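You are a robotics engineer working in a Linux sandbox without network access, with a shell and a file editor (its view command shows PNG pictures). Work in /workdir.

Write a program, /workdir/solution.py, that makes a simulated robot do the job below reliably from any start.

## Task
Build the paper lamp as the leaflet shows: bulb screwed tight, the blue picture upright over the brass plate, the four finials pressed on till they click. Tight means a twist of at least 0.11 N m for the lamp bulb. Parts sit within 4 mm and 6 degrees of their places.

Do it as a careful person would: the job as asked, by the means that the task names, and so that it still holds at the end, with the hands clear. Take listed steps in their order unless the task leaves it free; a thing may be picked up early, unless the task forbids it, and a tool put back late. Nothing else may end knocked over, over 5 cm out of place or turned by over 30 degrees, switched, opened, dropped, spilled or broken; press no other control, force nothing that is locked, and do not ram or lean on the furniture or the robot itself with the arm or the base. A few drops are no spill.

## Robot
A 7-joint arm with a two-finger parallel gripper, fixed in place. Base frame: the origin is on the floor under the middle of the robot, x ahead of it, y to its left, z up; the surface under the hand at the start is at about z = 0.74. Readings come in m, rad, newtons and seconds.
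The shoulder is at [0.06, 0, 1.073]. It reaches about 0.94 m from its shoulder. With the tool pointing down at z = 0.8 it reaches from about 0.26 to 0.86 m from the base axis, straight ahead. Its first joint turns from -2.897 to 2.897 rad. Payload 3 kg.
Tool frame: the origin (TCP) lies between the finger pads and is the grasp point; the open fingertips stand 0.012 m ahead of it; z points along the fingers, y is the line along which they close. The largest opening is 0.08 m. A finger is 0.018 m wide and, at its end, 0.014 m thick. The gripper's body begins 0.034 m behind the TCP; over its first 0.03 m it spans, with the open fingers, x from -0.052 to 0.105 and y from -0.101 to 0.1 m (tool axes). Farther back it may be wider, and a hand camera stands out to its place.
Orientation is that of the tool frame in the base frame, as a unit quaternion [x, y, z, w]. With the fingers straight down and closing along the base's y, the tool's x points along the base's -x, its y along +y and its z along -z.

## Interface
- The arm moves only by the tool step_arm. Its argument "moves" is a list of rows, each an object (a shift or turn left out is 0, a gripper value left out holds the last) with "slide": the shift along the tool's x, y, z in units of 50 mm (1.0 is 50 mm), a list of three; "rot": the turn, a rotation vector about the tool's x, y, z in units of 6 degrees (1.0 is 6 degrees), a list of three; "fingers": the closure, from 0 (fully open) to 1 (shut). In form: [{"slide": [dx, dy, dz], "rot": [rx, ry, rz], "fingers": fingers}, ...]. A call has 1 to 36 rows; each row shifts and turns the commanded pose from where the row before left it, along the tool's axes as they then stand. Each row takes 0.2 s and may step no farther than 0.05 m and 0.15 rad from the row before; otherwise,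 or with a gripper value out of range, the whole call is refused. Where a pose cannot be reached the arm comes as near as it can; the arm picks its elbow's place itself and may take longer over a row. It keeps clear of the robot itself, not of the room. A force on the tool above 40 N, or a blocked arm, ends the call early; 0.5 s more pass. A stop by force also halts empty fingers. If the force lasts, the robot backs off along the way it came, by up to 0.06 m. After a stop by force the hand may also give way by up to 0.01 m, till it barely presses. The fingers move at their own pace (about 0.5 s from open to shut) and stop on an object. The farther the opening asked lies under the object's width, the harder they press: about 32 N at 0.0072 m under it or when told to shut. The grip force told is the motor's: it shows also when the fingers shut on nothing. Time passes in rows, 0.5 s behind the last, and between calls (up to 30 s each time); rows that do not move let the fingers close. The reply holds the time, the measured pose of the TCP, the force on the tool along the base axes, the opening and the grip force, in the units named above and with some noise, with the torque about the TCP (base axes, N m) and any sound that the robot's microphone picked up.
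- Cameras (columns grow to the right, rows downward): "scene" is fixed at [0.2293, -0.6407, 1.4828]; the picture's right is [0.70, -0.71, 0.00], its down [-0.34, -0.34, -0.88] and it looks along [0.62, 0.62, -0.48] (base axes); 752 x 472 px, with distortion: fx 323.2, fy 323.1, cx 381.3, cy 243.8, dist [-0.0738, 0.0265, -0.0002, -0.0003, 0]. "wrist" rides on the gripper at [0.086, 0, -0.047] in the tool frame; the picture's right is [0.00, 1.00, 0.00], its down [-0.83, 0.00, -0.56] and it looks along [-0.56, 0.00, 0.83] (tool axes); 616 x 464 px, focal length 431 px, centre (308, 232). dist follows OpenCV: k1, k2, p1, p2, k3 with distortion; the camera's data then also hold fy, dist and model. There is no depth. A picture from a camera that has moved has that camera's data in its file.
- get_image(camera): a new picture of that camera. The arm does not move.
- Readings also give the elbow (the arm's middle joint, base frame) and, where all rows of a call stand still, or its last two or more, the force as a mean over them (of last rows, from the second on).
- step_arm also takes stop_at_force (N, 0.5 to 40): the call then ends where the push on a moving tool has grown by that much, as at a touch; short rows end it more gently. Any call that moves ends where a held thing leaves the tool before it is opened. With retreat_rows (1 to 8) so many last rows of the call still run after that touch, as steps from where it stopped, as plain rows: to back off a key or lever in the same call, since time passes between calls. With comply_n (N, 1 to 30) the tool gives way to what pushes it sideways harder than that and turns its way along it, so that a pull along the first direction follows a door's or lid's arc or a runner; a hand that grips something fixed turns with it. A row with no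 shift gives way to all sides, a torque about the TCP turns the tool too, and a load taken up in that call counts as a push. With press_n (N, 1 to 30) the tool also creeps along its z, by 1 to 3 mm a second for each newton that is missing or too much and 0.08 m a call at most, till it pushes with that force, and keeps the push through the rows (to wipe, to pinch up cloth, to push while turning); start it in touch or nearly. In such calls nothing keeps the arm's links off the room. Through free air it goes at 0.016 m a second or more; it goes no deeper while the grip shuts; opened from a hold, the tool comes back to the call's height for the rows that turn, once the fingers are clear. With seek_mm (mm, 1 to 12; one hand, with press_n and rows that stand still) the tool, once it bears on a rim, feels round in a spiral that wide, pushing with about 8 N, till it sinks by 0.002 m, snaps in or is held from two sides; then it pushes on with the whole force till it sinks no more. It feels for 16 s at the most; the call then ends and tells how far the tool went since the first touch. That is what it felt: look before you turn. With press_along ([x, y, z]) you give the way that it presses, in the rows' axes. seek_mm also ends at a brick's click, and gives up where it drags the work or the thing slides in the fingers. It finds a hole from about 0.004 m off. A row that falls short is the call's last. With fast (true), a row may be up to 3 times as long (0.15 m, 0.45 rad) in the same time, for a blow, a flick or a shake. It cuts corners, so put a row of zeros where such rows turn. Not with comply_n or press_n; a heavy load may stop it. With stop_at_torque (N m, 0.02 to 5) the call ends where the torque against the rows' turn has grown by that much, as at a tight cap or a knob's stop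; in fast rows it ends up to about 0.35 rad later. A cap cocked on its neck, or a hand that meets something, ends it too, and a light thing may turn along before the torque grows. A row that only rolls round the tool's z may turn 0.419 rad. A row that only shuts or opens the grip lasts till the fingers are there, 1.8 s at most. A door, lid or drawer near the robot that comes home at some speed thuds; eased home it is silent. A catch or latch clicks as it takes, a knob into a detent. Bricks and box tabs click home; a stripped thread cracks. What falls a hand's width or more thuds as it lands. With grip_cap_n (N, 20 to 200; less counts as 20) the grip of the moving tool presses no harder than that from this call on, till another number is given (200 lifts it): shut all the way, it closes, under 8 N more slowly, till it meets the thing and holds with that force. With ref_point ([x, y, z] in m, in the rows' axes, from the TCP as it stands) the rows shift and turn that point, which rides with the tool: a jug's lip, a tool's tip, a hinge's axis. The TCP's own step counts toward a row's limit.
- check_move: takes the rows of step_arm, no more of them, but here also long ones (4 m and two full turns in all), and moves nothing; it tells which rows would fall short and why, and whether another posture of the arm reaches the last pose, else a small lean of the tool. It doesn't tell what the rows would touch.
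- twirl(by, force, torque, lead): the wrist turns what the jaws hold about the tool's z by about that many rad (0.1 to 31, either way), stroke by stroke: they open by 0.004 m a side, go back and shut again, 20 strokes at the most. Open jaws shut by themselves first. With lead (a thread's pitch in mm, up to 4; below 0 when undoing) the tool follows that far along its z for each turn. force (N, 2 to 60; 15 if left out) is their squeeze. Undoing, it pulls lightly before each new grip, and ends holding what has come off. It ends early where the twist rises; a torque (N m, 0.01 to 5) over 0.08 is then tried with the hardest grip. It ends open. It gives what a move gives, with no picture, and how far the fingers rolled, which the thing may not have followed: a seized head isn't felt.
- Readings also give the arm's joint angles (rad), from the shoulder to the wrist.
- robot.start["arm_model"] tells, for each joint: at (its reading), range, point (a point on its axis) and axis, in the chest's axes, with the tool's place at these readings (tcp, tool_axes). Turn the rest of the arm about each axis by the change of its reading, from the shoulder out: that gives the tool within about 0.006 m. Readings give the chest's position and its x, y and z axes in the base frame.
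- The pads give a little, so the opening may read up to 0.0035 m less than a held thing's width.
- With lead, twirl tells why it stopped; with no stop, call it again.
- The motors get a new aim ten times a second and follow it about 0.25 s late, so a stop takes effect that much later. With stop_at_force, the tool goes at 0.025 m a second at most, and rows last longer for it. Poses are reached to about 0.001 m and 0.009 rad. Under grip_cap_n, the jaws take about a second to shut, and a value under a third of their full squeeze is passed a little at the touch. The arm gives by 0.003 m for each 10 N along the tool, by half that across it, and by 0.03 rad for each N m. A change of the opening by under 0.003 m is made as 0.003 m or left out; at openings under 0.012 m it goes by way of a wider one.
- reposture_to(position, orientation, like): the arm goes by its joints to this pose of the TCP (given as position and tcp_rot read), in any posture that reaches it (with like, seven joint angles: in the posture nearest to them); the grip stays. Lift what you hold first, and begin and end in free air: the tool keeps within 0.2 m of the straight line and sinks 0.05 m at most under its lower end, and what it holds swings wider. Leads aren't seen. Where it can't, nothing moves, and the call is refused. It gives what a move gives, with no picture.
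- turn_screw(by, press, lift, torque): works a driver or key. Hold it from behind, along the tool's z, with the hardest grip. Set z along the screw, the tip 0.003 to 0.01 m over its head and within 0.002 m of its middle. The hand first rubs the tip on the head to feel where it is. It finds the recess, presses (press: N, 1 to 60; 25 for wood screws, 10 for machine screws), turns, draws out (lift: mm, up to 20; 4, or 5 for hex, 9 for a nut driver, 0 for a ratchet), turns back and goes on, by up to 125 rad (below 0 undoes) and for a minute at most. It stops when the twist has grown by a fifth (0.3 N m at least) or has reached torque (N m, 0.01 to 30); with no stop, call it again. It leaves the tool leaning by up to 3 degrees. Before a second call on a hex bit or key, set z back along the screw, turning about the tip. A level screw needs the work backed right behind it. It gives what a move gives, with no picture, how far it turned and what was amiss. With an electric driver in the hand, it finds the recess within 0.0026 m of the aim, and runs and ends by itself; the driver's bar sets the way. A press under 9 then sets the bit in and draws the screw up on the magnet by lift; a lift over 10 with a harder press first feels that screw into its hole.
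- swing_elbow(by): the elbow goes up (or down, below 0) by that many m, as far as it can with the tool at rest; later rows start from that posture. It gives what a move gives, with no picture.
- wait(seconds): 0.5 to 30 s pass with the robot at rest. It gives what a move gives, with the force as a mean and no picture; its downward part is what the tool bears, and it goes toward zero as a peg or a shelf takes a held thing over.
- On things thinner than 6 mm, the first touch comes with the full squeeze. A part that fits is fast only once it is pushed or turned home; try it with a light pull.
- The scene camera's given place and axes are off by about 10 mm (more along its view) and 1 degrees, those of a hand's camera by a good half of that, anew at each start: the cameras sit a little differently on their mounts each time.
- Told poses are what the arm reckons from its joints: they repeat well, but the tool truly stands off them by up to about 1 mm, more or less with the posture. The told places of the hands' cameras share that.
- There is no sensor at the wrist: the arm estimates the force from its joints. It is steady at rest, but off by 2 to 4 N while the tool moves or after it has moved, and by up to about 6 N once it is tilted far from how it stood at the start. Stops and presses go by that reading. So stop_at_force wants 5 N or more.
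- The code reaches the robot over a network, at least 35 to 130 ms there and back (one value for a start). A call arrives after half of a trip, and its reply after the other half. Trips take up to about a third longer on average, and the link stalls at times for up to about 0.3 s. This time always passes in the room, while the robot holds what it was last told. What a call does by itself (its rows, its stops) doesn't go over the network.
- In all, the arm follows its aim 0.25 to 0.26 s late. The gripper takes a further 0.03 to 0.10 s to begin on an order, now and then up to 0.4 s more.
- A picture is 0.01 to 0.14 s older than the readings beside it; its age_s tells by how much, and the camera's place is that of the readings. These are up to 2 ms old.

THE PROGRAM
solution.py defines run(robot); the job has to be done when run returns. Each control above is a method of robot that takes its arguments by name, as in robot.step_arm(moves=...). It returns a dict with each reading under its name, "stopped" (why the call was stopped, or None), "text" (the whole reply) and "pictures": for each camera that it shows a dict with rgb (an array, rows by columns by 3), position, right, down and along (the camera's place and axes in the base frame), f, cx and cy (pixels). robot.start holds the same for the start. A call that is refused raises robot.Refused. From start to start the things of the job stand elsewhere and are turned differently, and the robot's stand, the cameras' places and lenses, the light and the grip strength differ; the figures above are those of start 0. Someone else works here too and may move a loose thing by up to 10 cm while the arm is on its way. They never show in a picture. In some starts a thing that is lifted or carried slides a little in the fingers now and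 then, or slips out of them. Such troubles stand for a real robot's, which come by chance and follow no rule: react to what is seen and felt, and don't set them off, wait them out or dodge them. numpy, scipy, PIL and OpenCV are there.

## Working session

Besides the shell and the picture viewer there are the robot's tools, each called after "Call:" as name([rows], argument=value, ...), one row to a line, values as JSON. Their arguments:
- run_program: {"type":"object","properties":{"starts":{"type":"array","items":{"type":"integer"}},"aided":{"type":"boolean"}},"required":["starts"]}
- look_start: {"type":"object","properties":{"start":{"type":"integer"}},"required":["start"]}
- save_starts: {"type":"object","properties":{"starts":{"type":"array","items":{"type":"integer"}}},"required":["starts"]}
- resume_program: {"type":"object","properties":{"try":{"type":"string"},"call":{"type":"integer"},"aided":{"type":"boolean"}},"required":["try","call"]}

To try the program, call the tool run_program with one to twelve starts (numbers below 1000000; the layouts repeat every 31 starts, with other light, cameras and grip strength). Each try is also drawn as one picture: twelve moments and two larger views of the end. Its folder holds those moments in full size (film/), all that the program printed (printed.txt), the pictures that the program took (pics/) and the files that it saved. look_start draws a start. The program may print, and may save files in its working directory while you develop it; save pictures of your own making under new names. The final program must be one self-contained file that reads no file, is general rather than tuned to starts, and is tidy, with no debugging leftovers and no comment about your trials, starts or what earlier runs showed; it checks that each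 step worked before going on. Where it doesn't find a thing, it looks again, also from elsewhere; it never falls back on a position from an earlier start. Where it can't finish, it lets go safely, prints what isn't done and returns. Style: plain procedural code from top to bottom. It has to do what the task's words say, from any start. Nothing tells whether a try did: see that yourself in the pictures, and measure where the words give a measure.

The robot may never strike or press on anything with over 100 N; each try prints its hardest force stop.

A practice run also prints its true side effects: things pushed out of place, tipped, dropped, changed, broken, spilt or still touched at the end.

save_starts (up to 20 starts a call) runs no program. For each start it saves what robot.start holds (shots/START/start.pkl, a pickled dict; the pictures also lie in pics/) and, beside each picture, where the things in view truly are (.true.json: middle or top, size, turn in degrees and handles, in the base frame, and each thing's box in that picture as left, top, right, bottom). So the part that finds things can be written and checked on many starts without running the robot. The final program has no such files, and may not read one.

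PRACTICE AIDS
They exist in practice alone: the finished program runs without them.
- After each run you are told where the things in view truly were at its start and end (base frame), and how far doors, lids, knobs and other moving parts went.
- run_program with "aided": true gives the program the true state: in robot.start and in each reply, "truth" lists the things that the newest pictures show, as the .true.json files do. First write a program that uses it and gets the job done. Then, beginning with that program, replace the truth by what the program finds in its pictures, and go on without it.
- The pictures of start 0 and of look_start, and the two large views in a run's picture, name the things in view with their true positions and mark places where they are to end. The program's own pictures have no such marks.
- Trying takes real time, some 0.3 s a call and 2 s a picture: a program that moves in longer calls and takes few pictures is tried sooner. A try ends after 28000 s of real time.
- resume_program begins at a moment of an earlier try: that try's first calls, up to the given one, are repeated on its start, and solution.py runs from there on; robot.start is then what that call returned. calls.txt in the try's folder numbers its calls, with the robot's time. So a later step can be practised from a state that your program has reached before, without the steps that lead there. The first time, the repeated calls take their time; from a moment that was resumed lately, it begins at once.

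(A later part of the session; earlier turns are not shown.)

```bash
cd /workdir && cat src/20_move.py src/30_see.py
```

```text
# ---------------------------------------------------------------- moving

def call(control, **arguments):
    """Calls one of the robot's controls, and sees that the load is still in the hand."""
    try:
        STATE["reply"] = getattr(STATE["robot"], control)(**arguments)
    except STATE["robot"].Refused as refusal:
        raise NoWay(f"the robot refused a move ({refusal})")
    STATE["snapped"] |= "snap" in STATE["reply"]["text"]
    if STATE["load"] and opening() < 0.5 * STATE["width"]:
        name, STATE["load"], STATE["aim"] = STATE["load"][0], None, measured()
        if opening() > 0.003:       # it may still hang by a thinner part
            nudge(-Z * 0.025, 0.002, stop_at_force=5)
        fingers(STATE["open"])
        raise Trouble(f"the {kind_of(name)} slipped out of the fingers")
    return STATE["reply"]


def measured():
    return pose_of(Rotation.from_quat(STATE["reply"]["tcp_rot"]).as_matrix(), STATE["reply"]["position"])


def opening():
    return STATE["reply"]["grip_width"]


def slide(goal, step=0.025, **options):
    """Moves the tool in a straight line, step metres to a row. Tells whether it got there unstopped."""
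    start = STATE["aim"]
    way = goal[:3, 3] - start[:3, 3]
    swing = Rotation.from_matrix(start[:3, :3].T @ goal[:3, :3]).as_rotvec()
    count = int(max(np.linalg.norm(way) / step, np.linalg.norm(swing) / min(4 * step, 0.12))) + 1
    rows = [{"slide": (way / count / 0.05 @ (start @ turn(swing * row / count))[:3, :3]).tolist(),
             "rot": (swing / count / (6 * DEG)).tolist()} for row in range(count)]
    for first in range(0, count, 36):
        stopped = call("step_arm", moves=rows[first:first + 36], **options)["stopped"]
        if stopped:
            break
    arrived = not stopped and np.linalg.norm(measured()[:3, 3] - goal[:3, 3]) < 0.004
    STATE["aim"] = goal if arrived else measured()
    return arrived


def nudge(way, step=0.025, **options):
    return slide(shift(way) @ STATE["aim"], step, **options)


def fingers(width, **options):
    call("step_arm", moves=[{"fingers": float(np.clip(1 - width / 0.08, 0, 1))}], **options)
    return opening()


def sweep(start, end):
    return np.linspace(start, end, int(np.abs(end - start).max() / 0.04) + 3)


def sweep_gap(chain):
    """The clearance of the arm as it swings from posture to posture."""
    joints = np.vstack([sweep(*leg) for leg in zip(chain, chain[1:])])
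    return min(hand_gap(forward(joints)[0], opening(), load=STATE["load"]).min(), arm_gap(joints).min())


def levelled(start, end):
    """A chain of postures from start to end that keeps the tool from sinking under both."""
    chain = np.linspace(start, end, 2 + int(np.abs(end - start).max() / 0.5))
    tools = forward(chain)[0]
    tools[:, 2, 3] = np.maximum(tools[:, 2, 3], tools[[0, -1], 2, 3].min())
    return np.clip(inverse(tools, chain)[0], *ARM["limits"].T)


def raised(joints, height):
    """A posture with the tool raised to a height, and drawn aside if need be; None if there is no free way up."""
    pose = forward(joints[None])[0][0]
    if pose[2, 3] > height - 0.02:
        return joints
    asides = np.array([np.zeros(3)] + [size * heading(yaw) for size in (0.03, 0.07, 0.12, 0.18) for yaw in np.arange(8) * 45 * DEG])
    lines = np.array([[shift((aside + Z * (height - pose[2, 3])) * part) @ pose for part in np.linspace(0, 1, 16)] for aside in asides])
    results, errors = inverse(lines[:, -1], np.tile(joints, (len(lines), 1)), 15)
    room = np.minimum(results - ARM["limits"][:, 0], ARM["limits"][:, 1] - results).min(1)
    usable = np.flatnonzero((errors < 0.002) & (results[:, 3] > 0.75) & (room > 0.06))
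    if not len(usable):
        return None
    gap = hand_gap(lines[usable].reshape(-1, 4, 4), opening(), load=STATE["load"]).reshape(len(usable), -1)
    free = gap.min(1) > np.minimum(gap[:, 0] - 0.001, 0.002)
    cost = np.linalg.norm(asides[usable], axis=1) + 10 * np.maximum(np.minimum(gap[:, 0], 0.012) - gap.min(1), 0)
    return results[usable[np.where(free, cost, np.inf).argmin()]] if free.any() else None


def route(start, end):
    """A chain of postures from over start to over end, as low as may be, along which the arm can swing freely."""
    over, best, best_gap = [start, end], None, 0.006
    for height in (0, 0.86, 0.92, 0.98, 1.04, 1.1, 1.16, 1.22, 1.3):
        for index, joints in enumerate((start, end)):
            higher = raised(joints, height)
            over[index] = over[index] if higher is None else higher
        for chain in (list(over), levelled(*over)):
            gap = sweep_gap(chain)
            if gap > 0.022:
                return chain
            if gap > best_gap:
                best, best_gap = chain, gap
    if best is None:
        raise NoWay("the arm has no free route")
    return best


def swing_to(end, pose=None, halvings=4):
    """Goes to a posture by the joints; in halves if the tool would stray from the straight line, or the robot finds no way."""
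    start = np.array(STATE["reply"]["joint angles"])
    tools = forward(sweep(start, end))[0]
    places, pose = tools[:, :3, 3], tools[-1] if pose is None else pose
    stray = np.linalg.norm(places - np.linspace(places[0], places[-1], len(places)), axis=1).max()
    if stray < 0.12 and places[:, 2].min() > min(places[0, 2], places[-1, 2]) - 0.03:
        with suppress(NoWay):
            stopped = call("reposture_to", position=pose[:3, 3].tolist(), like=end.tolist(),
                           orientation=Rotation.from_matrix(pose[:3, :3]).as_quat().tolist())["stopped"]
            STATE["aim"] = measured() if stopped else pose
            if stopped and apart(measured(), pose) > 0.01:
                raise Trouble(f"the arm was stopped on its way ({stopped})")
            return
    if halvings == 0:
        raise NoWay("the robot finds no way to swing its arm")
    swing_to((start + end) / 2, None, halvings - 1)
    swing_to(end, pose, halvings - 1)


def travel(pose, joints):
    """Brings the tool through free air to a pose, with these joint angles."""
    start = np.array(STATE["reply"]["joint angles"])
    chain = route(start, joints)
    rise, fall = np.diff(forward(np.array([start, chain[0], joints, chain[-1]]))[0][:, :3, 3], axis=0)[::2]
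    if np.linalg.norm(rise) > 0.001:
        nudge(rise, 0.04)
    for posture in chain[1:-1]:
        swing_to(posture)
    swing_to(chain[-1], shift(fall) @ pose)
    if np.linalg.norm(fall) > 0.001 and not slide(pose, 0.03) and STATE["reply"]["stopped"]:
        raise Trouble("the hand met something on its way down")
# ---------------------------------------------------------------- pictures

# What each material looks like beside the table: (brightness, warmth, likeness to mahogany).
PALETTE = {"black": (0, 0, 1), "dark": (0.25, 0, 1), "steel": (0.5, -0.2, 0), "brass": (0.6, 1, 0), "wood": (1, 1, 0),
           "table": (1, 0, 0), "white": (1.6, -0.3, 0)}


def ramp(values, low, high):
    return np.clip((values - low) / (high - low), 0, 1)


def look():
    """A new picture of the wrist camera, with its colours taken relative to the table's."""
    call("wait", seconds=0.7)
    picture = STATE["robot"].get_image(camera="wrist")["pictures"]["wrist"]
    rgb = cv2.GaussianBlur(picture["rgb"].astype(np.float32), (0, 0), 0.8)
    rgb /= CAMERA.setdefault("cast", unit(np.median(rgb[:340].reshape(-1, 3), 0)))
    red, green, blue = (rgb / np.percentile(rgb.mean(2), 65)).transpose(2, 0, 1)
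    total = red + green + blue + 0.15
    dark = ramp((red - 1.6 * green + 0.6 * blue) / total, 0.02, 0.045)
    sombre = np.maximum(dark, ramp(total, 0.65, 0.45))
    return {"told": camera_pose(picture), "focal": picture["f"], "centre": np.array([picture["cx"], picture["cy"]]) - 0.5,
            "tool": camera_pose(picture) @ invert(CAMERA["mount"]), "opening": opening(), "load": STATE["load"],
            "tones": np.dstack([total / 3, 1.5 * (red - blue), sombre]), "dark": dark, "sombre": sombre,
            "wood": ramp((green - blue) / total, 0.02, 0.05) * ramp(red - blue, 0.1, 0.2) * (1 - dark),
            "brass": ramp((green - blue) / total, 0.06, 0.15) * ramp(red - blue, 0.1, 0.25),
            "white": ramp((blue - red) / total, 0, 0.06) * ramp(total, 1.5, 3), "blue": ramp((blue - red) / total, 0.04, 0.12)}


def camera_pose(picture):
    axes = np.array([picture["right"], picture["down"], picture["along"]]).T
    return pose_of(Rotation.from_matrix(axes).as_matrix(), picture["position"])


def eye_of(view):
    return view["told"] @ CAMERA["error"]


def project(view, points):
    local = apply(invert(eye_of(view)), points)
    return view["centre"] + view["focal"] * local[..., :2] / np.maximum(local[..., 2:], 1e-3)


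def sample(image, pixels):
    pixels = np.clip(pixels, -9, 9999).astype(np.float32)
    return cv2.remap(image, pixels[..., 0], pixels[..., 1], cv2.INTER_LINEAR, borderMode=cv2.BORDER_REPLICATE)


def in_picture(view, pixels, margin=4):
    return ((pixels > margin) & (pixels < np.array(view["dark"].shape[::-1]) - margin)).all(-1)


def scenery(view, things):
    """The boxes of the known things, the load and the fingers, with some things put elsewhere or (None) left out.

    Returns their poses, half sizes and colours, and for each the name of its thing and its number there.
    """
    load = {view["load"][0]: view["tool"] @ view["load"][1]} if view["load"] else {}
    things = {name: pose for name, pose in {**WORLD, **load, **things}.items() if pose is not None and kind_of(name) in CREASES}
    parts = [boxes_of(SHAPES[kind_of(name)], pose) for name, pose in things.items()]
    parts.append(boxes_of(finger_shape(view["opening"]), view["tool"]))
    owners = [(name, index) for name in things for index in range(len(SOLIDS[kind_of(name)]))]
    colours = [PALETTE[SOLIDS[kind_of(name)][index][0]] for name, index in owners] + [PALETTE["black"]] * 4
    return np.concatenate([part[0] for part in parts]), np.concatenate([part[1] for part in parts]), np.array(colours), owners


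def first_hit(view, boxes, points, own=None):
    """Follows the rays to points: how far beyond each it meets a box other than its own, and that box's colour."""
    poses, halves, colours, _ = boxes
    eye = eye_of(view)[:3, 3]
    starts = np.einsum("bji,bj->bi", poses[:, :3, :3], eye - poses[:, :3, 3])
    ways = (unit(points - eye) @ poses[:, :3, :3]).transpose(1, 0, 2) + 1e-12
    enter = ((-np.sign(ways) * halves - starts) / ways).max(2)
    leave = ((np.sign(ways) * halves - starts) / ways).min(2)
    depth = np.where((enter < leave) & (leave > 0), enter, np.inf)
    if own is not None:
        depth[np.arange(len(points)), own] = np.inf
    beyond = depth.min(1) - np.linalg.norm(points - eye, axis=1)
    return beyond, np.where(np.isinf(beyond)[:, None], PALETTE["table"], colours[depth.argmin(1)])


def face_values(view, image, name, face, across, up):
    """An image's values on a grid over a thing's face (which looks along -y), masked where the view misses it."""
    xs, zs = np.meshgrid(across, up)
    points = apply(face, np.dstack([xs, 0 * xs, zs]))
    pixels = project(view, points)
    seen = first_hit(view, scenery(view, {name: None}), points.reshape(-1, 3))[0].reshape(xs.shape) > 0
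    seen &= in_picture(view, pixels) & (unit(points - eye_of(view)[:3, 3]) @ face[:3, 1] > 0.2)
    return np.ma.array(sample(image, pixels), mask=~seen)


# ---------------------------------------------------------------- fitting a thing's outline

def creases(solids):
    """Points along the convex edges: place, stretch of edge, the normals of the two faces, and the solid's number."""
    rows = []
    for index, (_, grid) in enumerate(solids):
        faces = unit(np.cross(grid[:-1, 1:] - grid[1:, :-1], grid[1:, 1:] - grid[:-1, :-1]))
        for edges in ((grid[1:-1, :-1], grid[1:-1, 1:], faces[1:], faces[:-1]),
                      (grid[:-1, :-1], grid[1:, :-1], np.roll(faces, 1, 1), faces)):
            for start, end, left, right in zip(*(array.reshape(-1, 3) for array in edges)):
                if np.cross(left, right) @ (end - start) > 1e-7:
                    count = int(np.linalg.norm(end - start) / 0.004) + 1
                    stretch = (end - start) / count
                    rows += [(*(start + stretch * (k + 0.5)), *stretch, *left, *right, index) for k in range(count)]
    return np.split(np.array(rows), [3, 6, 9, 12], 1)


CREASES = {kind: creases(solids) for kind, solids in SOLIDS.items() if solids[0][0] != "table"}


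def outline(view, things):
    """The outline of some things where it should show: points, outward normals in the picture, contrasts, pixel lengths."""
    boxes, eye, rows = scenery(view, things), eye_of(view), []
    for name, pose in things.items():
        points, stretches, left, right, solids = CREASES[kind_of(name)]
        rays = points - apply(invert(pose), eye[:3, 3])
        rim = ((left * rays).sum(1) > 0) != ((right * rays).sum(1) > 0)
        outward = unit(np.cross(stretches[rim], rays[rim]))
        outward *= np.sign((outward * (left + right)[rim]).sum(1))[:, None]
        rows.append(np.c_[apply(pose, points[rim]), stretches[rim] @ pose[:3, :3].T, outward @ pose[:3, :3].T,
                          solids[rim] + boxes[3].index((name, 0))])
    rows = np.vstack(rows)
    points, stretches, outward, own = np.split(rows[in_picture(view, project(view, rows[:, :3]))], [3, 6, 9], 1)
    own = own[:, 0].astype(int)
    beyond, behind = first_hit(view, boxes, points + 0.0015 * outward, own)
    contrasts = boxes[2][own] - behind
    shows = (beyond > -0.0015) & (np.linalg.norm(contrasts, axis=1) > 0.1)
    if view["load"] and view["load"][0] in things:
        contrasts[np.isinf(beyond)] = 0
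    lengths = np.linalg.norm(project(view, points + stretches) - project(view, points), axis=1)
    return points[shows], unit(outward[shows] @ eye[:3, :2]), contrasts[shows], lengths[shows]


def pad_outline(view):
    """Like outline, for the black pads on the fingers: their ends, and the seams where they meet the fingers."""
    ends = [(0.009, side * (view["opening"] / 2 + y), 0.0099, 0, -1) for side in (1, -1) for y in np.linspace(0.003, 0.007, 6)]
    seams = [(0.009, side * (view["opening"] / 2 + 0.00935), z, side, 0) for side in (1, -1) for z in np.linspace(0.002, 0.006, 6)]
    rows = np.array(ends + seams)
    rows = rows[in_picture(view, project(view, apply(view["tool"], rows[:, :3])))]
    return apply(view["tool"], rows[:, :3]), rows[:, 3:], np.tile(-X, (len(rows), 1)), np.full(len(rows), 12.0)


def find_edges(view, pixels, normals, contrasts, reach):
    """How far along its normal each pixel's edge lies, and how sure that edge is (0 to 1)."""
    steps = np.arange(-round(reach) - 1.5, round(reach) + 1.6, 0.5)
    line, aside = pixels[:, None] + steps[:, None] * normals[:, None], normals[:, None, ::-1] * (1.2, -1.2)
    tones = sum(sample(view["tones"], line + side * aside) for side in (-1, 0, 1)) / 3
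    # The likeness to mahogany tells wood from shadow when far off; brightness places the edge more exactly.
    weights, drops = (1, 1, 3 if reach > 3 else 0.1), tones[:, :-4] - tones[:, 4:]
    drop = np.where(contrasts.any(1)[:, None], (drops * unit(contrasts * weights)[:, None]).sum(2), np.linalg.norm(drops[..., :2], axis=2))
    steps, each = steps[2:-2], np.arange(len(pixels))
    best = 1 + (drop * np.exp(-0.5 * (steps / reach) ** 2))[:, 1:-1].argmax(1)
    for _ in range(3):
        before, peak, after = drop[each, best - 1], drop[each, best], drop[each, best + 1]
        offsets = steps[best] + 0.25 * np.clip((before - after) / np.minimum(before - 2 * peak + after, -1e-9), -2, 2)
        best = np.clip(best + np.argmax([before, peak, after], 0) - 1, 1, len(steps) - 2)
    return offsets, ramp(peak / (tones[each, best, 0] + 0.15), 0.03, 0.12) * (peak >= np.maximum(before, after))


def edge_rows(view, edges, spread, pivot):
    """A row for each outline point: its rates for shifts and turns of the things (6) and of the camera (6) and for a
    swelling of the outline, then the offset to its edge, the sureness, the length and the reach.

    All are in grains: a grain is a pixel far off and 0.4 mm close by, which is how well an edge can be told.
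    """
    points, normals, contrasts, lengths = edges
    if not len(points):
        return np.zeros((0, 17))
    eye = eye_of(view)
    local = apply(invert(eye), points)
    grain = np.hypot(1, 0.0004 * view["focal"] / local[:, 2:])
    grains_per_metre = view["focal"] / local[:, 2:] / grain
    reach = np.clip(spread * np.median(grains_per_metre), 2.5, 40)
    offsets, sure = find_edges(view, project(view, points), normals * grain, contrasts, reach)
    seen = np.c_[normals, -(normals * local[:, :2]).sum(1) / local[:, 2]] * grains_per_metre
    pull = seen @ eye[:3, :3].T @ pivot[:3, :3]
    return np.c_[pull, np.cross(apply(invert(pivot), points), pull), -seen, -np.cross(local, seen), np.ones(len(points)),
                 offsets, sure, lengths / grain[:, 0], np.full(len(points), reach)]


def fit(views, name, pose, freedom, spread, pivot=None, mount_freedom=(0,) * 6):
    """Draws a thing's outline onto the edges in the views, from up to spread metres off.

    freedom gives the likely shifts and turns in the pivot's axes (the thing's own, if left out), and
    mount_freedom those of the camera on its mount, for which the finger pads count too once they are
    within reach. Returns the pose, the share of the outline that was found, and the found length in grains.
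    """
    pivot = pose if pivot is None else pivot
    start, error, change = pose, CAMERA["error"], np.zeros(13)
    stiffness = np.diag(np.maximum(np.r_[freedom, mount_freedom, 0.3], 1e-7) ** -2.0)
    for count in range(int(np.log2(spread / 0.001) * 1.5) + 2):
        things = with_parts(name, pose)
        rows = np.vstack([edge_rows(view, outline(view, things), spread * 0.63 ** count, pivot @ shift(change[:3])) for view in views])
        if any(mount_freedom) and spread < 0.01:
            pads = np.vstack([edge_rows(view, pad_outline(view), spread * 0.63 ** count, pivot) for view in views])
            pads[:, :6] = pads[:, 12] = 0
            rows = np.vstack([rows] + 3 * [pads])
        rates, (offsets, sure, lengths, reach), step = rows[:, :13], rows[:, 13:].T, np.zeros(13)
        change[12] = 0
        for scale in np.geomspace(1, 0.25, 5):
            weights = sure * np.minimum(lengths, 6) / 6 / (1 + ((offsets - rates @ step) / (scale * reach)) ** 2) ** 2
            step = np.linalg.solve(rates.T @ (rates * weights[:, None]) + stiffness,
                                   rates.T @ (weights * offsets) - stiffness @ change)
        change += step
        pose = pivot @ shift(change[:3]) @ turn(change[3:6]) @ invert(pivot) @ start
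        CAMERA["error"] = error @ shift(change[6:9]) @ turn(change[9:12])
    found = lengths @ (sure * ramp(np.abs(offsets - rates @ step), 2, 1))
    return pose, found / max(lengths.sum(), 1), found


# ---------------------------------------------------------------- searching the table

# How each thing rests on the table: the colour and the half sizes of its plan, the height of that plan,
# its pose over the middle of the plan, and the number of turns that look alike in the plan but not in outline.
RESTS = {
    "base": ("dark", (0.08, 0.08), 0.033, shift(Z * 0.033), [0]),
    "frame": ("dark", (0.075, 0.075), 0.012, np.eye(4), [0, 90]),
    "post rack": ("wood", (0.0225, 0.1), 0.024, shift(Z * 0.024), [0]),
    "panel rack": ("wood", (0.0675, 0.095), 0.028, shift(Z * 0.028), [0]),
    "block": ("wood", (0.025, 0.025), 0.024, shift(Z * 0.024), [0]),
    "leaflet": ("white", (0.215, 0.02), 0, shift(-Y * 0.02) @ turn(-X * 27 * DEG), [0]),
    "finial": ("brass", (0.015, 0.008), 0.009, shift((-0.015, 0, 0.009)) @ turn(Y * QUARTER), [0, 180]),
    "bulb": ("white", (0.016, 0.016), 0.019, shift(Z * 0.019) @ turn(Y * 75 * DEG) @ shift(-Z * 0.047), range(0, 360, 30)),
}
ON_TABLE = (0.01, 0.01, 0.00005, 0, 0, 0.3)          # the freedom of a thing that may have moved
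STEADY = (0.0003, 0.0003, 0.00005, 0, 0, 0.003)      # and of one that should not have


def open_ground(view, name):
    """The mask of the pixels that no known thing but the named one covers."""
    mask = np.ones(view["dark"].shape, np.float32)
    poses, halves, _, _ = scenery(view, dict.fromkeys(with_parts(name, np.eye(4))))
    for pose, half in zip(poses, halves):
        corners = apply(pose, np.array([(*corner, side) for corner in CORNERS for side in (-1, 1)]) * (half + 0.002))
        if apply(invert(eye_of(view)), corners)[:, 2].min() > 0.01:
            cv2.fillConvexPoly(mask, cv2.convexHull(project(view, corners).round().astype(np.int32)), 0)
    return mask


def likely_places(views, name, count):
    """Matches a thing's plan with the table as seen from above; returns the best places, each as a level pose."""
    colour, half, height = RESTS[kind_of(name)][:3]
    cell = 0.002 if max(half) < 0.03 else 0.004
    xs, ys = np.meshgrid(np.arange(0.25, 1.15, cell), np.arange(-0.7, 0.9, cell), indexing="ij")
    grid, values, seen = np.dstack([xs, ys, 0 * xs + TABLE + height]), 0, 1e-6
    for view in views:
        pixels = project(view, grid)
        weight = sample(open_ground(view, name), pixels) * in_picture(view, pixels, 0)
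        values, seen = values + weight * sample(view[colour], pixels), seen + weight
    plan, size = (values / seen).astype(np.float32), int(np.hypot(*half) / cell) + 7
    offsets = np.dstack(np.mgrid[-size:size + 1, -size:size + 1]) * cell
    period = 2 * np.pi if name == "leaflet" else QUARTER if half[0] == half[1] else np.pi
    yaws, scores = np.arange(0, period, min(0.4, 1.5 * cell / max(half))), []
    for yaw in yaws:
        local = offsets @ turn(Z * yaw)[:2, :2]
        outside = (np.abs(local) - half).max(2)
        if name == "frame":
            outside = np.maximum(outside, 0.046 - np.abs(local).max(2))
        inner, outer = outside < 0, (outside > cell) & (outside < 5 * cell)
        if name == "leaflet":
            outer &= local[..., 1] < half[1]
        scores.append(cv2.filter2D(plan, -1, inner / inner.sum() - outer / outer.sum()))
    best = np.max(scores, 0) * (np.hypot(xs, ys) < 1.07)
    peaks = np.argwhere((best == ndimage.maximum_filter(best, 11)) & (best > 0.15))
    peaks = sorted(map(tuple, peaks), key=lambda peak: -best[peak])[:count]
    return [upright(xs[peak], ys[peak], TABLE, yaws[np.argmax([score[peak] for score in scores])]) for peak in peaks]


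def fit_resting(views, name, place):
    """Fits a thing that rests at about this place, in each of the turns that its plan leaves open."""
    _, half, _, rest, turns = RESTS[kind_of(name)]
    spread = 0.005 + 0.08 * max(half)
    return max((fit(views, name, place @ turn(Z * angle * DEG) @ rest, ON_TABLE, spread, shift(place[:3, 3]))
                for angle in turns), key=lambda result: result[2])
```

```bash
cd /workdir && cat src/40_stock.py
```

```text
# ---------------------------------------------------------------- looking round

def aimed(eye, target, yaw):
    """The tool pose that has the camera at eye and looking at target, with the top of the picture towards yaw."""
    along = unit(np.subtract(target, eye))
    right = unit(np.cross(along, heading(yaw)))
    return pose_of(np.c_[right, np.cross(along, right), along], eye) @ invert(CAMERA["mount"])


def look_from(tools, penalties=0):
    """Takes a picture from the best of some tool poses; the list is empty if the arm can take none of them."""
    try:
        index, joints = best_path([[tool] for tool in tools], penalties, opening(), load=STATE["load"])
        travel(tools[index], joints[0])
    except NoWay:
        return []
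    return [look()]


def look_at(target, side, slope, distance):
    """Looks down at a point from about the given side (a yaw) and slope; upright hands are preferred."""
    choices = [(side + swing * DEG, slope + rise * DEG, roll * DEG)
               for swing in (0, -30, 30) for rise in (0, 12) for roll in (0, 45, -45, 80, -80, 135, -135, 180)]
    tools = [aimed(target + distance * (np.cos(up) * heading(yaw) + np.sin(up) * Z), target, yaw + roll)
             for yaw, up, roll in choices]
    return look_from(tools, np.array([abs(yaw - side) + 2 * (up - slope) + 0.6 * abs(roll) for yaw, up, roll in choices]))


def survey():
    """Pictures of the whole table from high above, from other viewpoints at each new attempt."""
    views = []
    for radius, bearing in ((0.52, 16), (0.54, -20), (0.78, -26), (0.8, -6), (0.8, 13), (0.8, 33), (0.62, 47)):
        yaw = (bearing + wrap(7 * STATE["attempt"], 18)) * DEG
        views += look_from([aimed(radius * heading(yaw) + (1.3 - drop) * Z, 1.06 * radius * heading(yaw) + TABLE * Z, yaw + roll)
                            for drop in (0, 0.08) for roll in (0, -0.5, 0.5)], np.array([0, 0.3, 0.3, 1, 1.3, 1.3]))
    return views


def search(name, views):
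    """Looks for a thing on the table in the views, and more closely where they leave doubt. Tells whether it was found."""
    forget(name)
    finds, places, half = [], likely_places(views, name, 10), np.array([*RESTS[kind_of(name)][1], 0])
    reach = np.maximum(half, 0.2 * half.max())
    beside = [place @ shift(part * reach * way) for place in places[:4 if name == "panel rack" else 1]
              for part in (0.3, 0.6) for way in (X, -X, Y, -Y)]
    for place in places + beside:
        pose, share, length = fit_resting(views, name, place)
        if share > 0.45 and length > 50 and gaps(*boxes_of(SHAPES[kind_of(name)], pose[None]), ("table", "unseen")).min() > -0.008:
            finds.append((share * length, pose))
            if share > 0.75 and length > 400:
                break
    for evidence, pose in sorted(finds, key=lambda find: -find[0])[:3]:
        WORLD.update(with_parts(name, pose))
        if evidence > 250 or follow(name, look_at(pose[:3, 3], np.pi, 78 * DEG, 0.33)):
            return True
        forget(name)
    return False


def follow(name, views, spread=0.006, freedom=ON_TABLE):
    """Corrects the place of a thing that rests about where it was. Tells whether it is there."""
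    if not views:
        return False
    pose, share, length = fit(views, name, WORLD[name], freedom, spread, shift(WORLD[name][:3, 3]))
    if share > 0.5 and length > 30:
        WORLD.update(with_parts(name, pose))
    return share > 0.5 and length > 30


def expect(name, views, spread=0.006):
    """Follows a thing that has to be there."""
    if not follow(name, views, spread):
        forget(name)
        raise Trouble(f"the {kind_of(name)} is not where it should be")


def calibrate(views):
    """Finds the base and, by seeing it from all round, the error of the camera's mount. Returns the new views."""
    places = likely_places(views, "base", 1)
    if not places:
        raise Trouble("the base is not to be seen")
    base = places[0] @ RESTS["base"][3]
    sides = [(yaw_of(base) + side * QUARTER, 56 * DEG) for side in range(4)] + [(np.arctan2(base[1, 3], base[0, 3]), 88 * DEG)]
    near = [view for side, slope in sides for view in look_at(base[:3, 3], side, slope, 0.38)]
    for spread, used in ((0.025, near), (0.008, near + views)):
        base = fit(used, "base", base, (0.02, 0.02, 0.0001, 0, 0, 0.1), spread, None, (0.01,) * 3 + (0.012,) * 3)[0]
    if len(near) < 4 or min(fit([view], "base", base, (0.001,) * 3 + (0,) * 3, 0.001)[1] for view in near) < 0.45:
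        CAMERA["error"] = np.eye(4)
        raise Trouble("the views of the base do not agree")
    WORLD["base"] = base
    return near


def colour_share(views, colour, name, face, across, up):
    """How much of a patch on a face has a colour; nan if the views do not show it."""
    values = np.ma.concatenate([face_values(view, view[colour], name, face, across, up) for view in views])
    return values.mean() if values.count() > 0.4 * len(across) * len(up) else np.nan


def stripes(view, name, face):
    """How strongly a post's face is striped lengthwise, from -1 to 1; 0 if the view does not show it."""
    rows = np.ma.compress_rows(face_values(view, view["tones"][..., 0].copy(), name, face,
                                           np.linspace(-0.0055, 0.0055, 12), np.linspace(0.04, 0.15, 50)))
    return np.clip((np.ptp(rows.mean(0)) / rows.mean() - 0.4) / 0.2, -1, 1) if len(rows) > 15 else 0


def turn_to_match(name, signs, pattern):
    """Turns a square thing by quarters so that the signs seen on its sides (-1 to 1) match a pattern."""
    scores = np.array([np.roll(pattern, count) @ np.nan_to_num(np.clip(signs, -1, 1)) for count in range(4)])
    WORLD[name] = WORLD[name] @ turn(Z * scores.argmax() * QUARTER)
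    return np.diff(np.sort(scores))[-1] > 1.5


def faces_of(name, half):
    return [WORLD[name] @ turn(Z * side * QUARTER) @ shift(-Y * half) for side in range(4)]


def find_plate(views):
    for side in range(4):
        shares = np.array([colour_share(views, "sombre", "base", face, np.linspace(-0.025, 0.025, 20), np.linspace(-0.02, -0.01, 5))
                           for face in faces_of("base", 0.08)])
        if turn_to_match("base", (0.6 - shares) / 0.2, (1, -1, -1, -1)):
            return
        views = views + look_at(WORLD["base"][:3, 3], yaw_of(WORLD["base"]) + (side - 1.3) * QUARTER, 45 * DEG, 0.3)
    raise Trouble("the brass plate is not to be seen")


def find_grooves():
    """Turns each post so that its two grooved faces are where they are seen."""
    views, rack = [], WORLD["post rack"]
    near, signs = yaw_of(rack) + np.pi * (rack[:3, 0] @ rack[:3, 3] > 0), np.zeros((4, 4))
    for side, distance in ((45, 0.3), (-45, 0.3), (35, 0.24), (-35, 0.24), (135, 0.3), (-135, 0.3)):
        for view in look_at(apply(rack, Z * 0.09), near + side * DEG, 45 * DEG, distance):
            if follow("post rack", [view]):
                views.append(view)
                signs += [[stripes(view, name, face) for face in faces_of(name, 0.01)] for name in POSTS]
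        if len(views) > 1 and follow("post rack", views) and all([turn_to_match(name, sign, (-1, 1, 1, -1))
                                                                  for name, sign in zip(POSTS, signs)]):
            return
    raise Trouble("the grooves of the posts are not to be made out")


def find_picture():
    """Turns the panels' faces to the robot, as they stand in their rack, and finds the blue one."""
    rack, views = WORLD["panel rack"], []
    WORLD.update(with_parts("panel rack", rack @ turn(Z * np.pi * (rack[:3, 1] @ rack[:3, 3] < 0))))
    for side, slope in ((-90, 50), (-60, 65), (90, 60)):
        views += look_at(apply(rack, Z * 0.09), yaw_of(WORLD["panel rack"]) + side * DEG, slope * DEG, 0.34)
        shares = np.nan_to_num([np.fmax(*(colour_share(views, "blue", name, face, np.linspace(-0.04, 0.04, 12), np.linspace(0.1, 0.14, 8))
                                          for face in faces_of(name, 0)[::2])) for name in PANELS]) if views else np.zeros(4)
        if np.diff(np.sort(shares))[-1] > 0.3:
            STATE["picture"] = PANELS[shares.argmax()]
            return
    raise Trouble("the blue picture is not to be seen")


def ground_covered():
    """Points a centimetre apart where there surely is table: the rectangle round the kit, square to the fixed racks."""
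    rack = WORLD["post rack"]
    corners = apply(invert(rack), np.vstack([apply(WORLD[name], np.c_[CORNERS * SHAPES[name][0][1][:2], np.zeros(4)])
                                             for name in ("leaflet", "frame", "panel rack", "post rack", "block", "base")]))
    low, high = corners.min(0) + 0.03, corners.max(0) - 0.03
    return apply(rack, np.mgrid[low[0]:high[0]:0.01, low[1]:high[1]:0.01, :1].reshape(3, -1).T) * (1, 1, 0)


def take_stock():
    """Calibrates the camera and finds everything on the table."""
    for name in [name for name in WORLD if kind_of(name) in CREASES]:
        del WORLD[name]
    WORLD["unseen"] = shift((0.83, 0, TABLE))
    fingers(0.05)
    views = survey()
    views += calibrate(views)
    for name in ("leaflet", "frame", "panel rack", "post rack", "block", "bulb", *FINIALS):
        if not search(name, views):
            raise Trouble(f"the {kind_of(name)} is not to be seen")
        if name == "post rack":
            del WORLD["unseen"]
    STATE["ground"] = ground_covered()
    find_plate(views)
    find_grooves()
    find_picture()


def find_again(name, views):
    """Looks for a thing where it was last, and then all over the table."""
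    home = WORLD[name] = HOMES[name]
    near = look_at(apply(home, SHAPES[kind_of(name)][0][0]), np.pi, 70 * DEG, 0.33)
    if kind_of(name) in RESTS:
        found = follow(name, near, 0.012) or search(name, views + near)
    else:
        found = sits_right(name, views + near, 0.015)
    if not found:
        forget(name)
        HOMES[name] = home
    elif name == "base":
        base = WORLD["base"] @ turn(Z * QUARTER * round((yaw_of(home) - yaw_of(WORLD["base"])) / QUARTER))
        WORLD.update(with_parts("base", base))


def look_again():
    """Finds the loose things anew, after one of them was not where it should be."""
    views = survey()
    for name in ("base", "frame", "bulb", *FINIALS):
        if name in WORLD and name not in BUILT and not follow(name, views):
            forget(name)
    for name in ("base", *PARTS):
        if name not in WORLD and name not in BUILT:
            find_again(name, views)
    if "base" not in WORLD:
        raise Trouble("the base is not to be seen")


def sits_right(name, views, play=0.005):
    """Whether the views show a part in its seat of the lamp, or in its rack."""
    pose, share, length = fit(views, name, WORLD[name], (0.001,) * 3 + (play,) * 3, 0.002 + 0.2 * play)
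    return share > 0.5 and length > 25 and apart(pose, WORLD[name]) < 0.004


def inspect(names):
    """Looks at the lamp from side after side till some parts have shown in their seats. Returns those that are missing."""
    missing = set()
    for side, slope in ((180, 62), (125, 55), (235, 55), (180, 40)):
        views = look_at(apply(WORLD["base"], Z * (0.1 if len(BUILT) > 1 else 0)), side * DEG, slope * DEG, 0.36)
        if views:
            names = [name for name in names if not sits_right(name, views)] if follow("base", views) else names
            missing |= {name for name in names if outline(views[0], {name: WORLD[name]})[3].sum() > 40}
        if not names:
            break
    return [name for name in names if name in missing]
```

```bash
cd /workdir && cat src/50_handle.py
```

```text
# ---------------------------------------------------------------- taking and putting

# How each kind is held: the height of the grip on its axis, its width there, the room for the open
# fingers, and the turns about its axis and the pitches (degrees) that the hand may take.
GRIPS = {
    "base": (0.0155, 0.032, 0.02, range(0, 360, 30), (0, 15, 30)),
    "bulb": (0.047, 0.038, 0.018, (0, 180), (25, 35, 45, 55, 65, 75, 85)),
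    "post": (0.152, 0.02, 0.016, (0, 90, 180, 270), (0, 15, 30, 45)),
    "panel": (0.143, 0.005, 0.025, (0, 180), (0, 10, 20)),
    "frame": (0.048, 0.014, 0.026, (0, 180), (0, 15, 30)),
    "finial": (0.013, 0.018, 0.016, (0, 180), (0, 15, 45, 60, 75, 90, 105)),
}
# How far each kind goes down from its first touch of the lamp to its seat.
DEPTHS = {"bulb": 0.011, "post": 0.016, "panel": 0.16, "frame": 0.023, "finial": 0.011}
HOVER = 0.032     # how high over that first touch the load is brought before it is lowered
LOOSE = 0.002     # how high a finial stays on its peg until it is pressed
# Where the load feels for its way in, from the place where that should be.
TAPS = [size * heading(yaw * DEG) for size, yaws in ((0, [0]), (0.002, [90, 270, 0, 180]), (0, [0]),
                                                     (0.003, [45, 225, 135, 315]), (0.004, [90, 270, 0, 180])) for yaw in yaws]
# Things that lie: the height of their middle on the axis, and the ways to hold them if they only have to be moved,
# the surest first: the place along the axis, the opening, and the skews and rolls (degrees) that the hand may take.
LYING = {
    "finial": (0.015, [(0, 0.034, (0, 15, -15), [0]), (0.001, 0.05, (90, 75, 105), [0]), (-0.002, 0.026, [0], [0]),
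                       (-0.001, 0.044, (30, 45, 60, -30, -45, -60), [0])]),
    "bulb": (0.047, [(0, 0.056, (0, 15, -15), [0]), (0, 0.052, (0, 15, -15, 30, -30), (0, 10, -10, 20, -20)),
                     (-0.014, 0.08, [90], [0]), (0, 0.052, (42, -42), (0, 12, -12))]),
}


def on_table(name, pose):
    return kind_of(name) in RESTS and pose[2, 3] < TABLE + 0.05


def open_width(name):
    return sum(GRIPS[kind_of(name)][1:3])


def clear_of_table(name, grip, width):
    """A grip, raised as far as the tips of the open fingers need."""
    tool = WORLD[name] @ grip
    lowest = apply(tool, np.c_[CORNERS * (0.009, width / 2 + 0.014), np.full(4, 0.012)])[:, 2].min()
    return invert(WORLD[name]) @ shift(Z * max(TABLE + 0.002 - lowest, 0)) @ tool


def grips_for(name):
    """The tool poses, in a part's own axes, by which it can be taken and set in its seat."""
    height, _, _, spins, pitches = GRIPS[kind_of(name)]
    pitches = np.unique([pitches, np.negative(pitches)]) * DEG
    heights = np.maximum(height, 0.0035 + 0.012 * np.abs(np.cos(pitches)) + 0.009 * np.abs(np.sin(pitches)))
    if kind_of(name) == "finial" and WORLD[name][2, 2] > 0.9:
        spins, heights = range(0, 360, 45), heights + 0.001
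    grips = [from_above(Z * height, spin * DEG, pitch) for spin in spins for pitch, height in zip(pitches, heights)]
    return [clear_of_table(name, grip, open_width(name)) for grip in grips if (WORLD[name] @ grip)[2, 2] < -0.3]


def middle_of(name):
    """A level pose in the middle of a lying finial or of the bulb's globe, heading along its axis."""
    pose = WORLD[name]
    return upright(*apply(pose, Z * LYING[kind_of(name)][0]), np.arctan2(pose[1, 2], pose[0, 2]))


def shifting_grips(name):
    """Sets of grips by which a lying thing can be moved, each with its opening; the surest come first."""
    middle = invert(WORLD[name]) @ middle_of(name)
    for along, width, skews, rolls in LYING[kind_of(name)][1]:
        yield [clear_of_table(name, middle @ from_above(X * along, (skew + side) * DEG, pitch * DEG) @ turn(X * roll * DEG), width)
               for skew in skews for side in (0, 180) for pitch in range(-45, 46, 15) for roll in rolls], width
    if name == "bulb":
        yield tip_grips(0.048), 0.048


def tip_grips(width):
    """Grips on the bulb by the fingertips, which reach farthest: random ones, drawn ever closer round those with most room."""
    limits = np.array([42 * DEG, 60 * DEG, 30 * DEG, 0.006])      # skew, pitch, roll, offset along the pads
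    rows = np.c_[DICE.uniform(-limits, limits, (1500, 4)), np.arange(1500) % 2 * np.pi]
    for count in range(14):
        tools = middle_of("bulb") @ [from_above(0 * Z, skew + side, pitch) @ turn(X * roll) @ shift((offset, 0, -0.012))
                                     for skew, pitch, roll, offset, side in rows]
        joints, cost = postures(tools[:, None])
        gap = np.minimum(hand_gap(tools, width, ["bulb"]), arm_gap(joints[:, 0], ["bulb"]))
        best = np.argsort(np.where(np.isfinite(cost), -gap, np.inf))[:40]
        rows = np.tile(rows[best], (8, 1))
        rows[40:, :4] = np.clip(rows[40:, :4] + DICE.normal(0, 0.2 * 0.8 ** count * limits, (280, 4)), -limits, limits)
    return invert(WORLD["bulb"]) @ tools[best]


def take_path(tool):
    """The hand comes along its fingers, or from straight above if they do not close level; then it lifts."""
    back = Z if abs(tool[2, 1]) > 0.05 else -tool[:3, 2]
    return [shift(back * 0.07) @ tool, shift(back * 0.035) @ tool, tool, shift(Z * 0.04) @ tool]


def put_path(tool, depth):
    return [shift(Z * (depth + HOVER)) @ tool, shift(Z * depth / 2) @ tool, tool, tool @ shift(-Z * 0.03), tool @ shift(-Z * 0.06)]


def leaning(tools):
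    return np.arccos(np.clip([-tool[2, 2] for tool in tools], -1, 1))


def rate_takes(tools, width, skip):
    joints, cost = rate_paths([take_path(tool) for tool in tools], width, skip)
    return joints, cost + leaning(tools)


def rate_puts(tools, width, depth, skip):
    joints, cost = rate_paths([put_path(tool, depth) for tool in tools], width, skip)
    return joints, cost + 0.5 * leaning(tools)


def best_transfer(name, grips, width, goals, depth, penalties=0):
    """The best way to bring a thing to one of some goals: its cost, the grip, the joints before it and the goal's index."""
    joints, take_cost = rate_takes([WORLD[name] @ grip for grip in grips], width, [name])
    cost = np.full((len(grips), len(goals)), np.inf)
    for index in np.flatnonzero(np.isfinite(take_cost)):
        there, put_cost = rate_puts([goal @ grips[index] for goal in goals], width, depth, [name])
        cost[index] = take_cost[index] + put_cost + 0.1 * np.abs(there[:, 0] - joints[index, -1]).max(1) + penalties
    index, goal = np.unravel_index(cost.argmin(), cost.shape)
    return cost[index, goal], grips[index], joints[index, 0], goal


def take(name, grip, width, joints, anyhow=False):
    """Goes to a thing, looks whether it is still there, grips it and lifts it; anyhow, if it only has to be moved."""
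    planned, middle = WORLD[name], middle_of(name) if anyhow else None
    fingers(width)
    travel(take_path(planned @ grip)[0], joints)
    if on_table(name, planned):
        expect(name, [look()])
    elif kind_of(name) != "panel":
        follow(name, [look()], 0.003, STEADY)
    if apart(planned, WORLD[name]) > 0.006 or angle_between(planned, WORLD[name]) > 12 * DEG:
        raise Trouble(f"the {kind_of(name)} has moved")
    if anyhow:      # the hand keeps its planned attitude
        grip = invert(WORLD[name]) @ shift((middle_of(name) - middle)[:3, 3]) @ planned @ grip
    far, near, tool, _ = take_path(WORLD[name] @ grip)
    slide(near)
    arrived = slide(tool, 0.005, stop_at_force=10)
    if not arrived or not -0.0045 < fingers(0) - GRIPS[kind_of(name)][1] < (width if anyhow else 0.0025):
        fingers(width)
        slide(far)
        raise Trouble(f"the fingers did not get hold of the {kind_of(name)}")
    held = invert(measured()) @ WORLD[name]
    held[1, 3] = invert(grip)[1, 3]
    STATE.update(load=(name, pose_of(invert(grip)[:3, :3], held[:3, 3])), width=opening(), open=width)
    forget(name)
    nudge(Z * 0.04, 0.01)


def check_load(view):
    """Corrects the pose of an upright load, which may have swung between the pads, or slid down as it hangs or hung."""
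    name, held = STATE["load"]
    tool, pose = view["tool"], view["tool"] @ held
    level = upright(*tool[:3, 3], np.arctan2(-tool[0, 1], tool[1, 1]))
    # A post is seen too nearly end on to tell its height; touch tells that.
    play = 0 if kind_of(name) == "post" else 0.001
    downs = {"post": [], "bulb": [-Z, -pose[:3, :3] @ HOMES[name][2, :3]]}.get(kind_of(name), [-Z])
    slides = [0 * Z] + [size * down for down in downs for size in (0.003, 0.006, 0.009, 0.012)]
    fits = [fit([view], name, shift(way) @ pose, (play / 2, 0.0003, play, 0.002, 0.0005, 0.0005), 0.004, level) for way in slides]
    fits.append(fit([view], name, pose, (0.001, 0.0003, 3 * play, 0.002, 0.03, 0.0005), 0.012, level))
    doubts = [5 * np.linalg.norm(way) for way in slides] + [0.15]
    pose, share, _ = fits[np.argmax([share - doubt for (_, share, _), doubt in zip(fits, doubts)])]
    if share > 0.5:
        STATE["load"] = view["load"] = name, invert(tool) @ pose


def tool_for(pose):
    return pose @ invert(STATE["load"][1])


def height_over(goal):
    return measured()[2, 3] - tool_for(goal)[2, 3]


def hover_over(goal, depth):
    joints = best_path([put_path(tool_for(goal), depth)], 0, opening())[1][0]
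    travel(tool_for(shift(Z * (depth + HOVER)) @ goal), joints)


def enter(goal, depth, floor):
    """Taps round the rim of a seat till the load goes in, down to floor over its goal at the most. Tells whether it did."""
    rim = depth + 0.008
    for aside in TAPS:
        target = goal @ shift(aside)
        slide(tool_for(shift(Z * (rim + 0.008)) @ target), 0.005, stop_at_force=8)
        for _ in range(3):
            miss = (target - measured() @ STATE["load"][1])[:3, 3]
            nudge(miss * (0.7, 0.7, 0) - Z * 0.002, 0.003)
        if nudge(Z * (floor - height_over(goal)), 0.001, stop_at_force=5) or height_over(goal) < depth - min(depth / 7, 0.006):
            return True
        rim = height_over(goal) + 0.002
        nudge(Z * 0.008, 0.004)
    return False


def lower(goal):
    """Lowers the load till it bears on something, a little more firmly if that is too early. Returns how high it stays."""
    for force in (6, 9, 13):
        if height_over(goal) < 0.02 or nudge(Z * (0.012 - height_over(goal)), 0.004, stop_at_force=force):
            nudge(-Z * (height_over(goal) + 0.008), 0.001, stop_at_force=force)
        if height_over(goal) < 0.0025:
            break
    return height_over(goal)


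def insert(goal, depth):
    """Feels the load into a seat, or lifts it clear again. Tells whether it is in."""
    if enter(goal, depth, max(depth - 0.012, 0.001)) and abs(lower(goal)) < min(0.7 * depth, 0.016):
        return True
    nudge(Z * (depth + HOVER - height_over(goal)), 0.005, stop_at_force=15)
    return False


def press_on():
    """Presses the finial in the hand down till it clicks. Tells whether it did."""
    for force in (20, 30):
        if not STATE["snapped"]:
            call("step_arm", moves=[{}] * 10, press_n=force, press_along=(-STATE["aim"][2, :3]).tolist())
            STATE["aim"] = measured()
    return STATE["snapped"] or not nudge(Z * 0.02, 0.001, stop_at_force=6)


def let_go(pose):
    """Opens the fingers and draws them back, leaving the load at a pose."""
    name, STATE["load"] = STATE["load"][0], None
    WORLD.update(with_parts(name, pose))
    fingers(STATE["open"])
    slide(STATE["aim"] @ shift(-Z * 0.06), 0.015)


def put_down(goal):
    """Sets the load on the table, and sees where it comes to rest."""
    name = STATE["load"][0]
    hover_over(goal, 0)
    lower(goal)
    let_go(goal)
    expect(name, look_at(goal[:3, 3], np.pi, 75 * DEG, 0.36) if name in ("base", "frame") else [look()], 0.012)


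def sight_seat(seat):
    """Brings the load over a seat of the lamp and looks at both; where the lamp does not show, also from elsewhere."""
    kind = kind_of(STATE["load"][0])
    hover_over(WORLD["base"] @ seat, DEPTHS[kind])
    view = look()
    check_load(view)
    if kind == "finial":
        follow("base", [view], 0.004, STEADY)
    elif kind != "frame" and not follow("base", [view]):       # the frame hides the lamp from the camera
        expect("base", look_at(WORLD["base"][:3, 3], np.pi, 60 * DEG, 0.4))
        hover_over(WORLD["base"] @ seat, DEPTHS[kind])


def park(seat):
    """Leaves the finial in the hand loose on a peg, to be taken again from above."""
    sight_seat(seat)
    goal = shift(Z * LOOSE) @ WORLD["base"] @ seat
    if not enter(goal, DEPTHS["finial"] - LOOSE, 0.0015):
        raise Trouble("the finial does not go onto its peg")
    let_go(goal)


def put_back():
    """Returns the load to where it was taken from."""
    name = STATE["load"][0]
    home = HOMES[name]
    if on_table(name, home):
        put_down(home)
    elif kind_of(name) == "finial":
        park(invert(WORLD["base"]) @ shift(-Z * LOOSE) @ home)
    else:
        depth = 0.016 if kind_of(name) == "post" else 0.022
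        hover_over(home, depth)
        check_load(look())
        if not insert(home, depth):
            raise Trouble(f"the {kind_of(name)} does not go back into its rack")
        let_go(home)


def put_in(seat):
    """Sets the load in a seat of the lamp, and sees that it stays there."""
    name, STATE["snapped"] = STATE["load"][0], False
    kind = kind_of(name)
    for _ in range(2):
        sight_seat(seat)
        if insert(WORLD["base"] @ seat, DEPTHS[kind]) and (kind != "finial" or press_on()):
            break
    else:
        raise Trouble(f"the {kind} does not go into its seat")
    BUILT[name] = seat
    let_go(WORLD["base"] @ seat)
    if kind != "finial" and inspect([name]):
        del BUILT[name]
        forget(name)
        raise Trouble(f"the {kind} is not in its seat")
```

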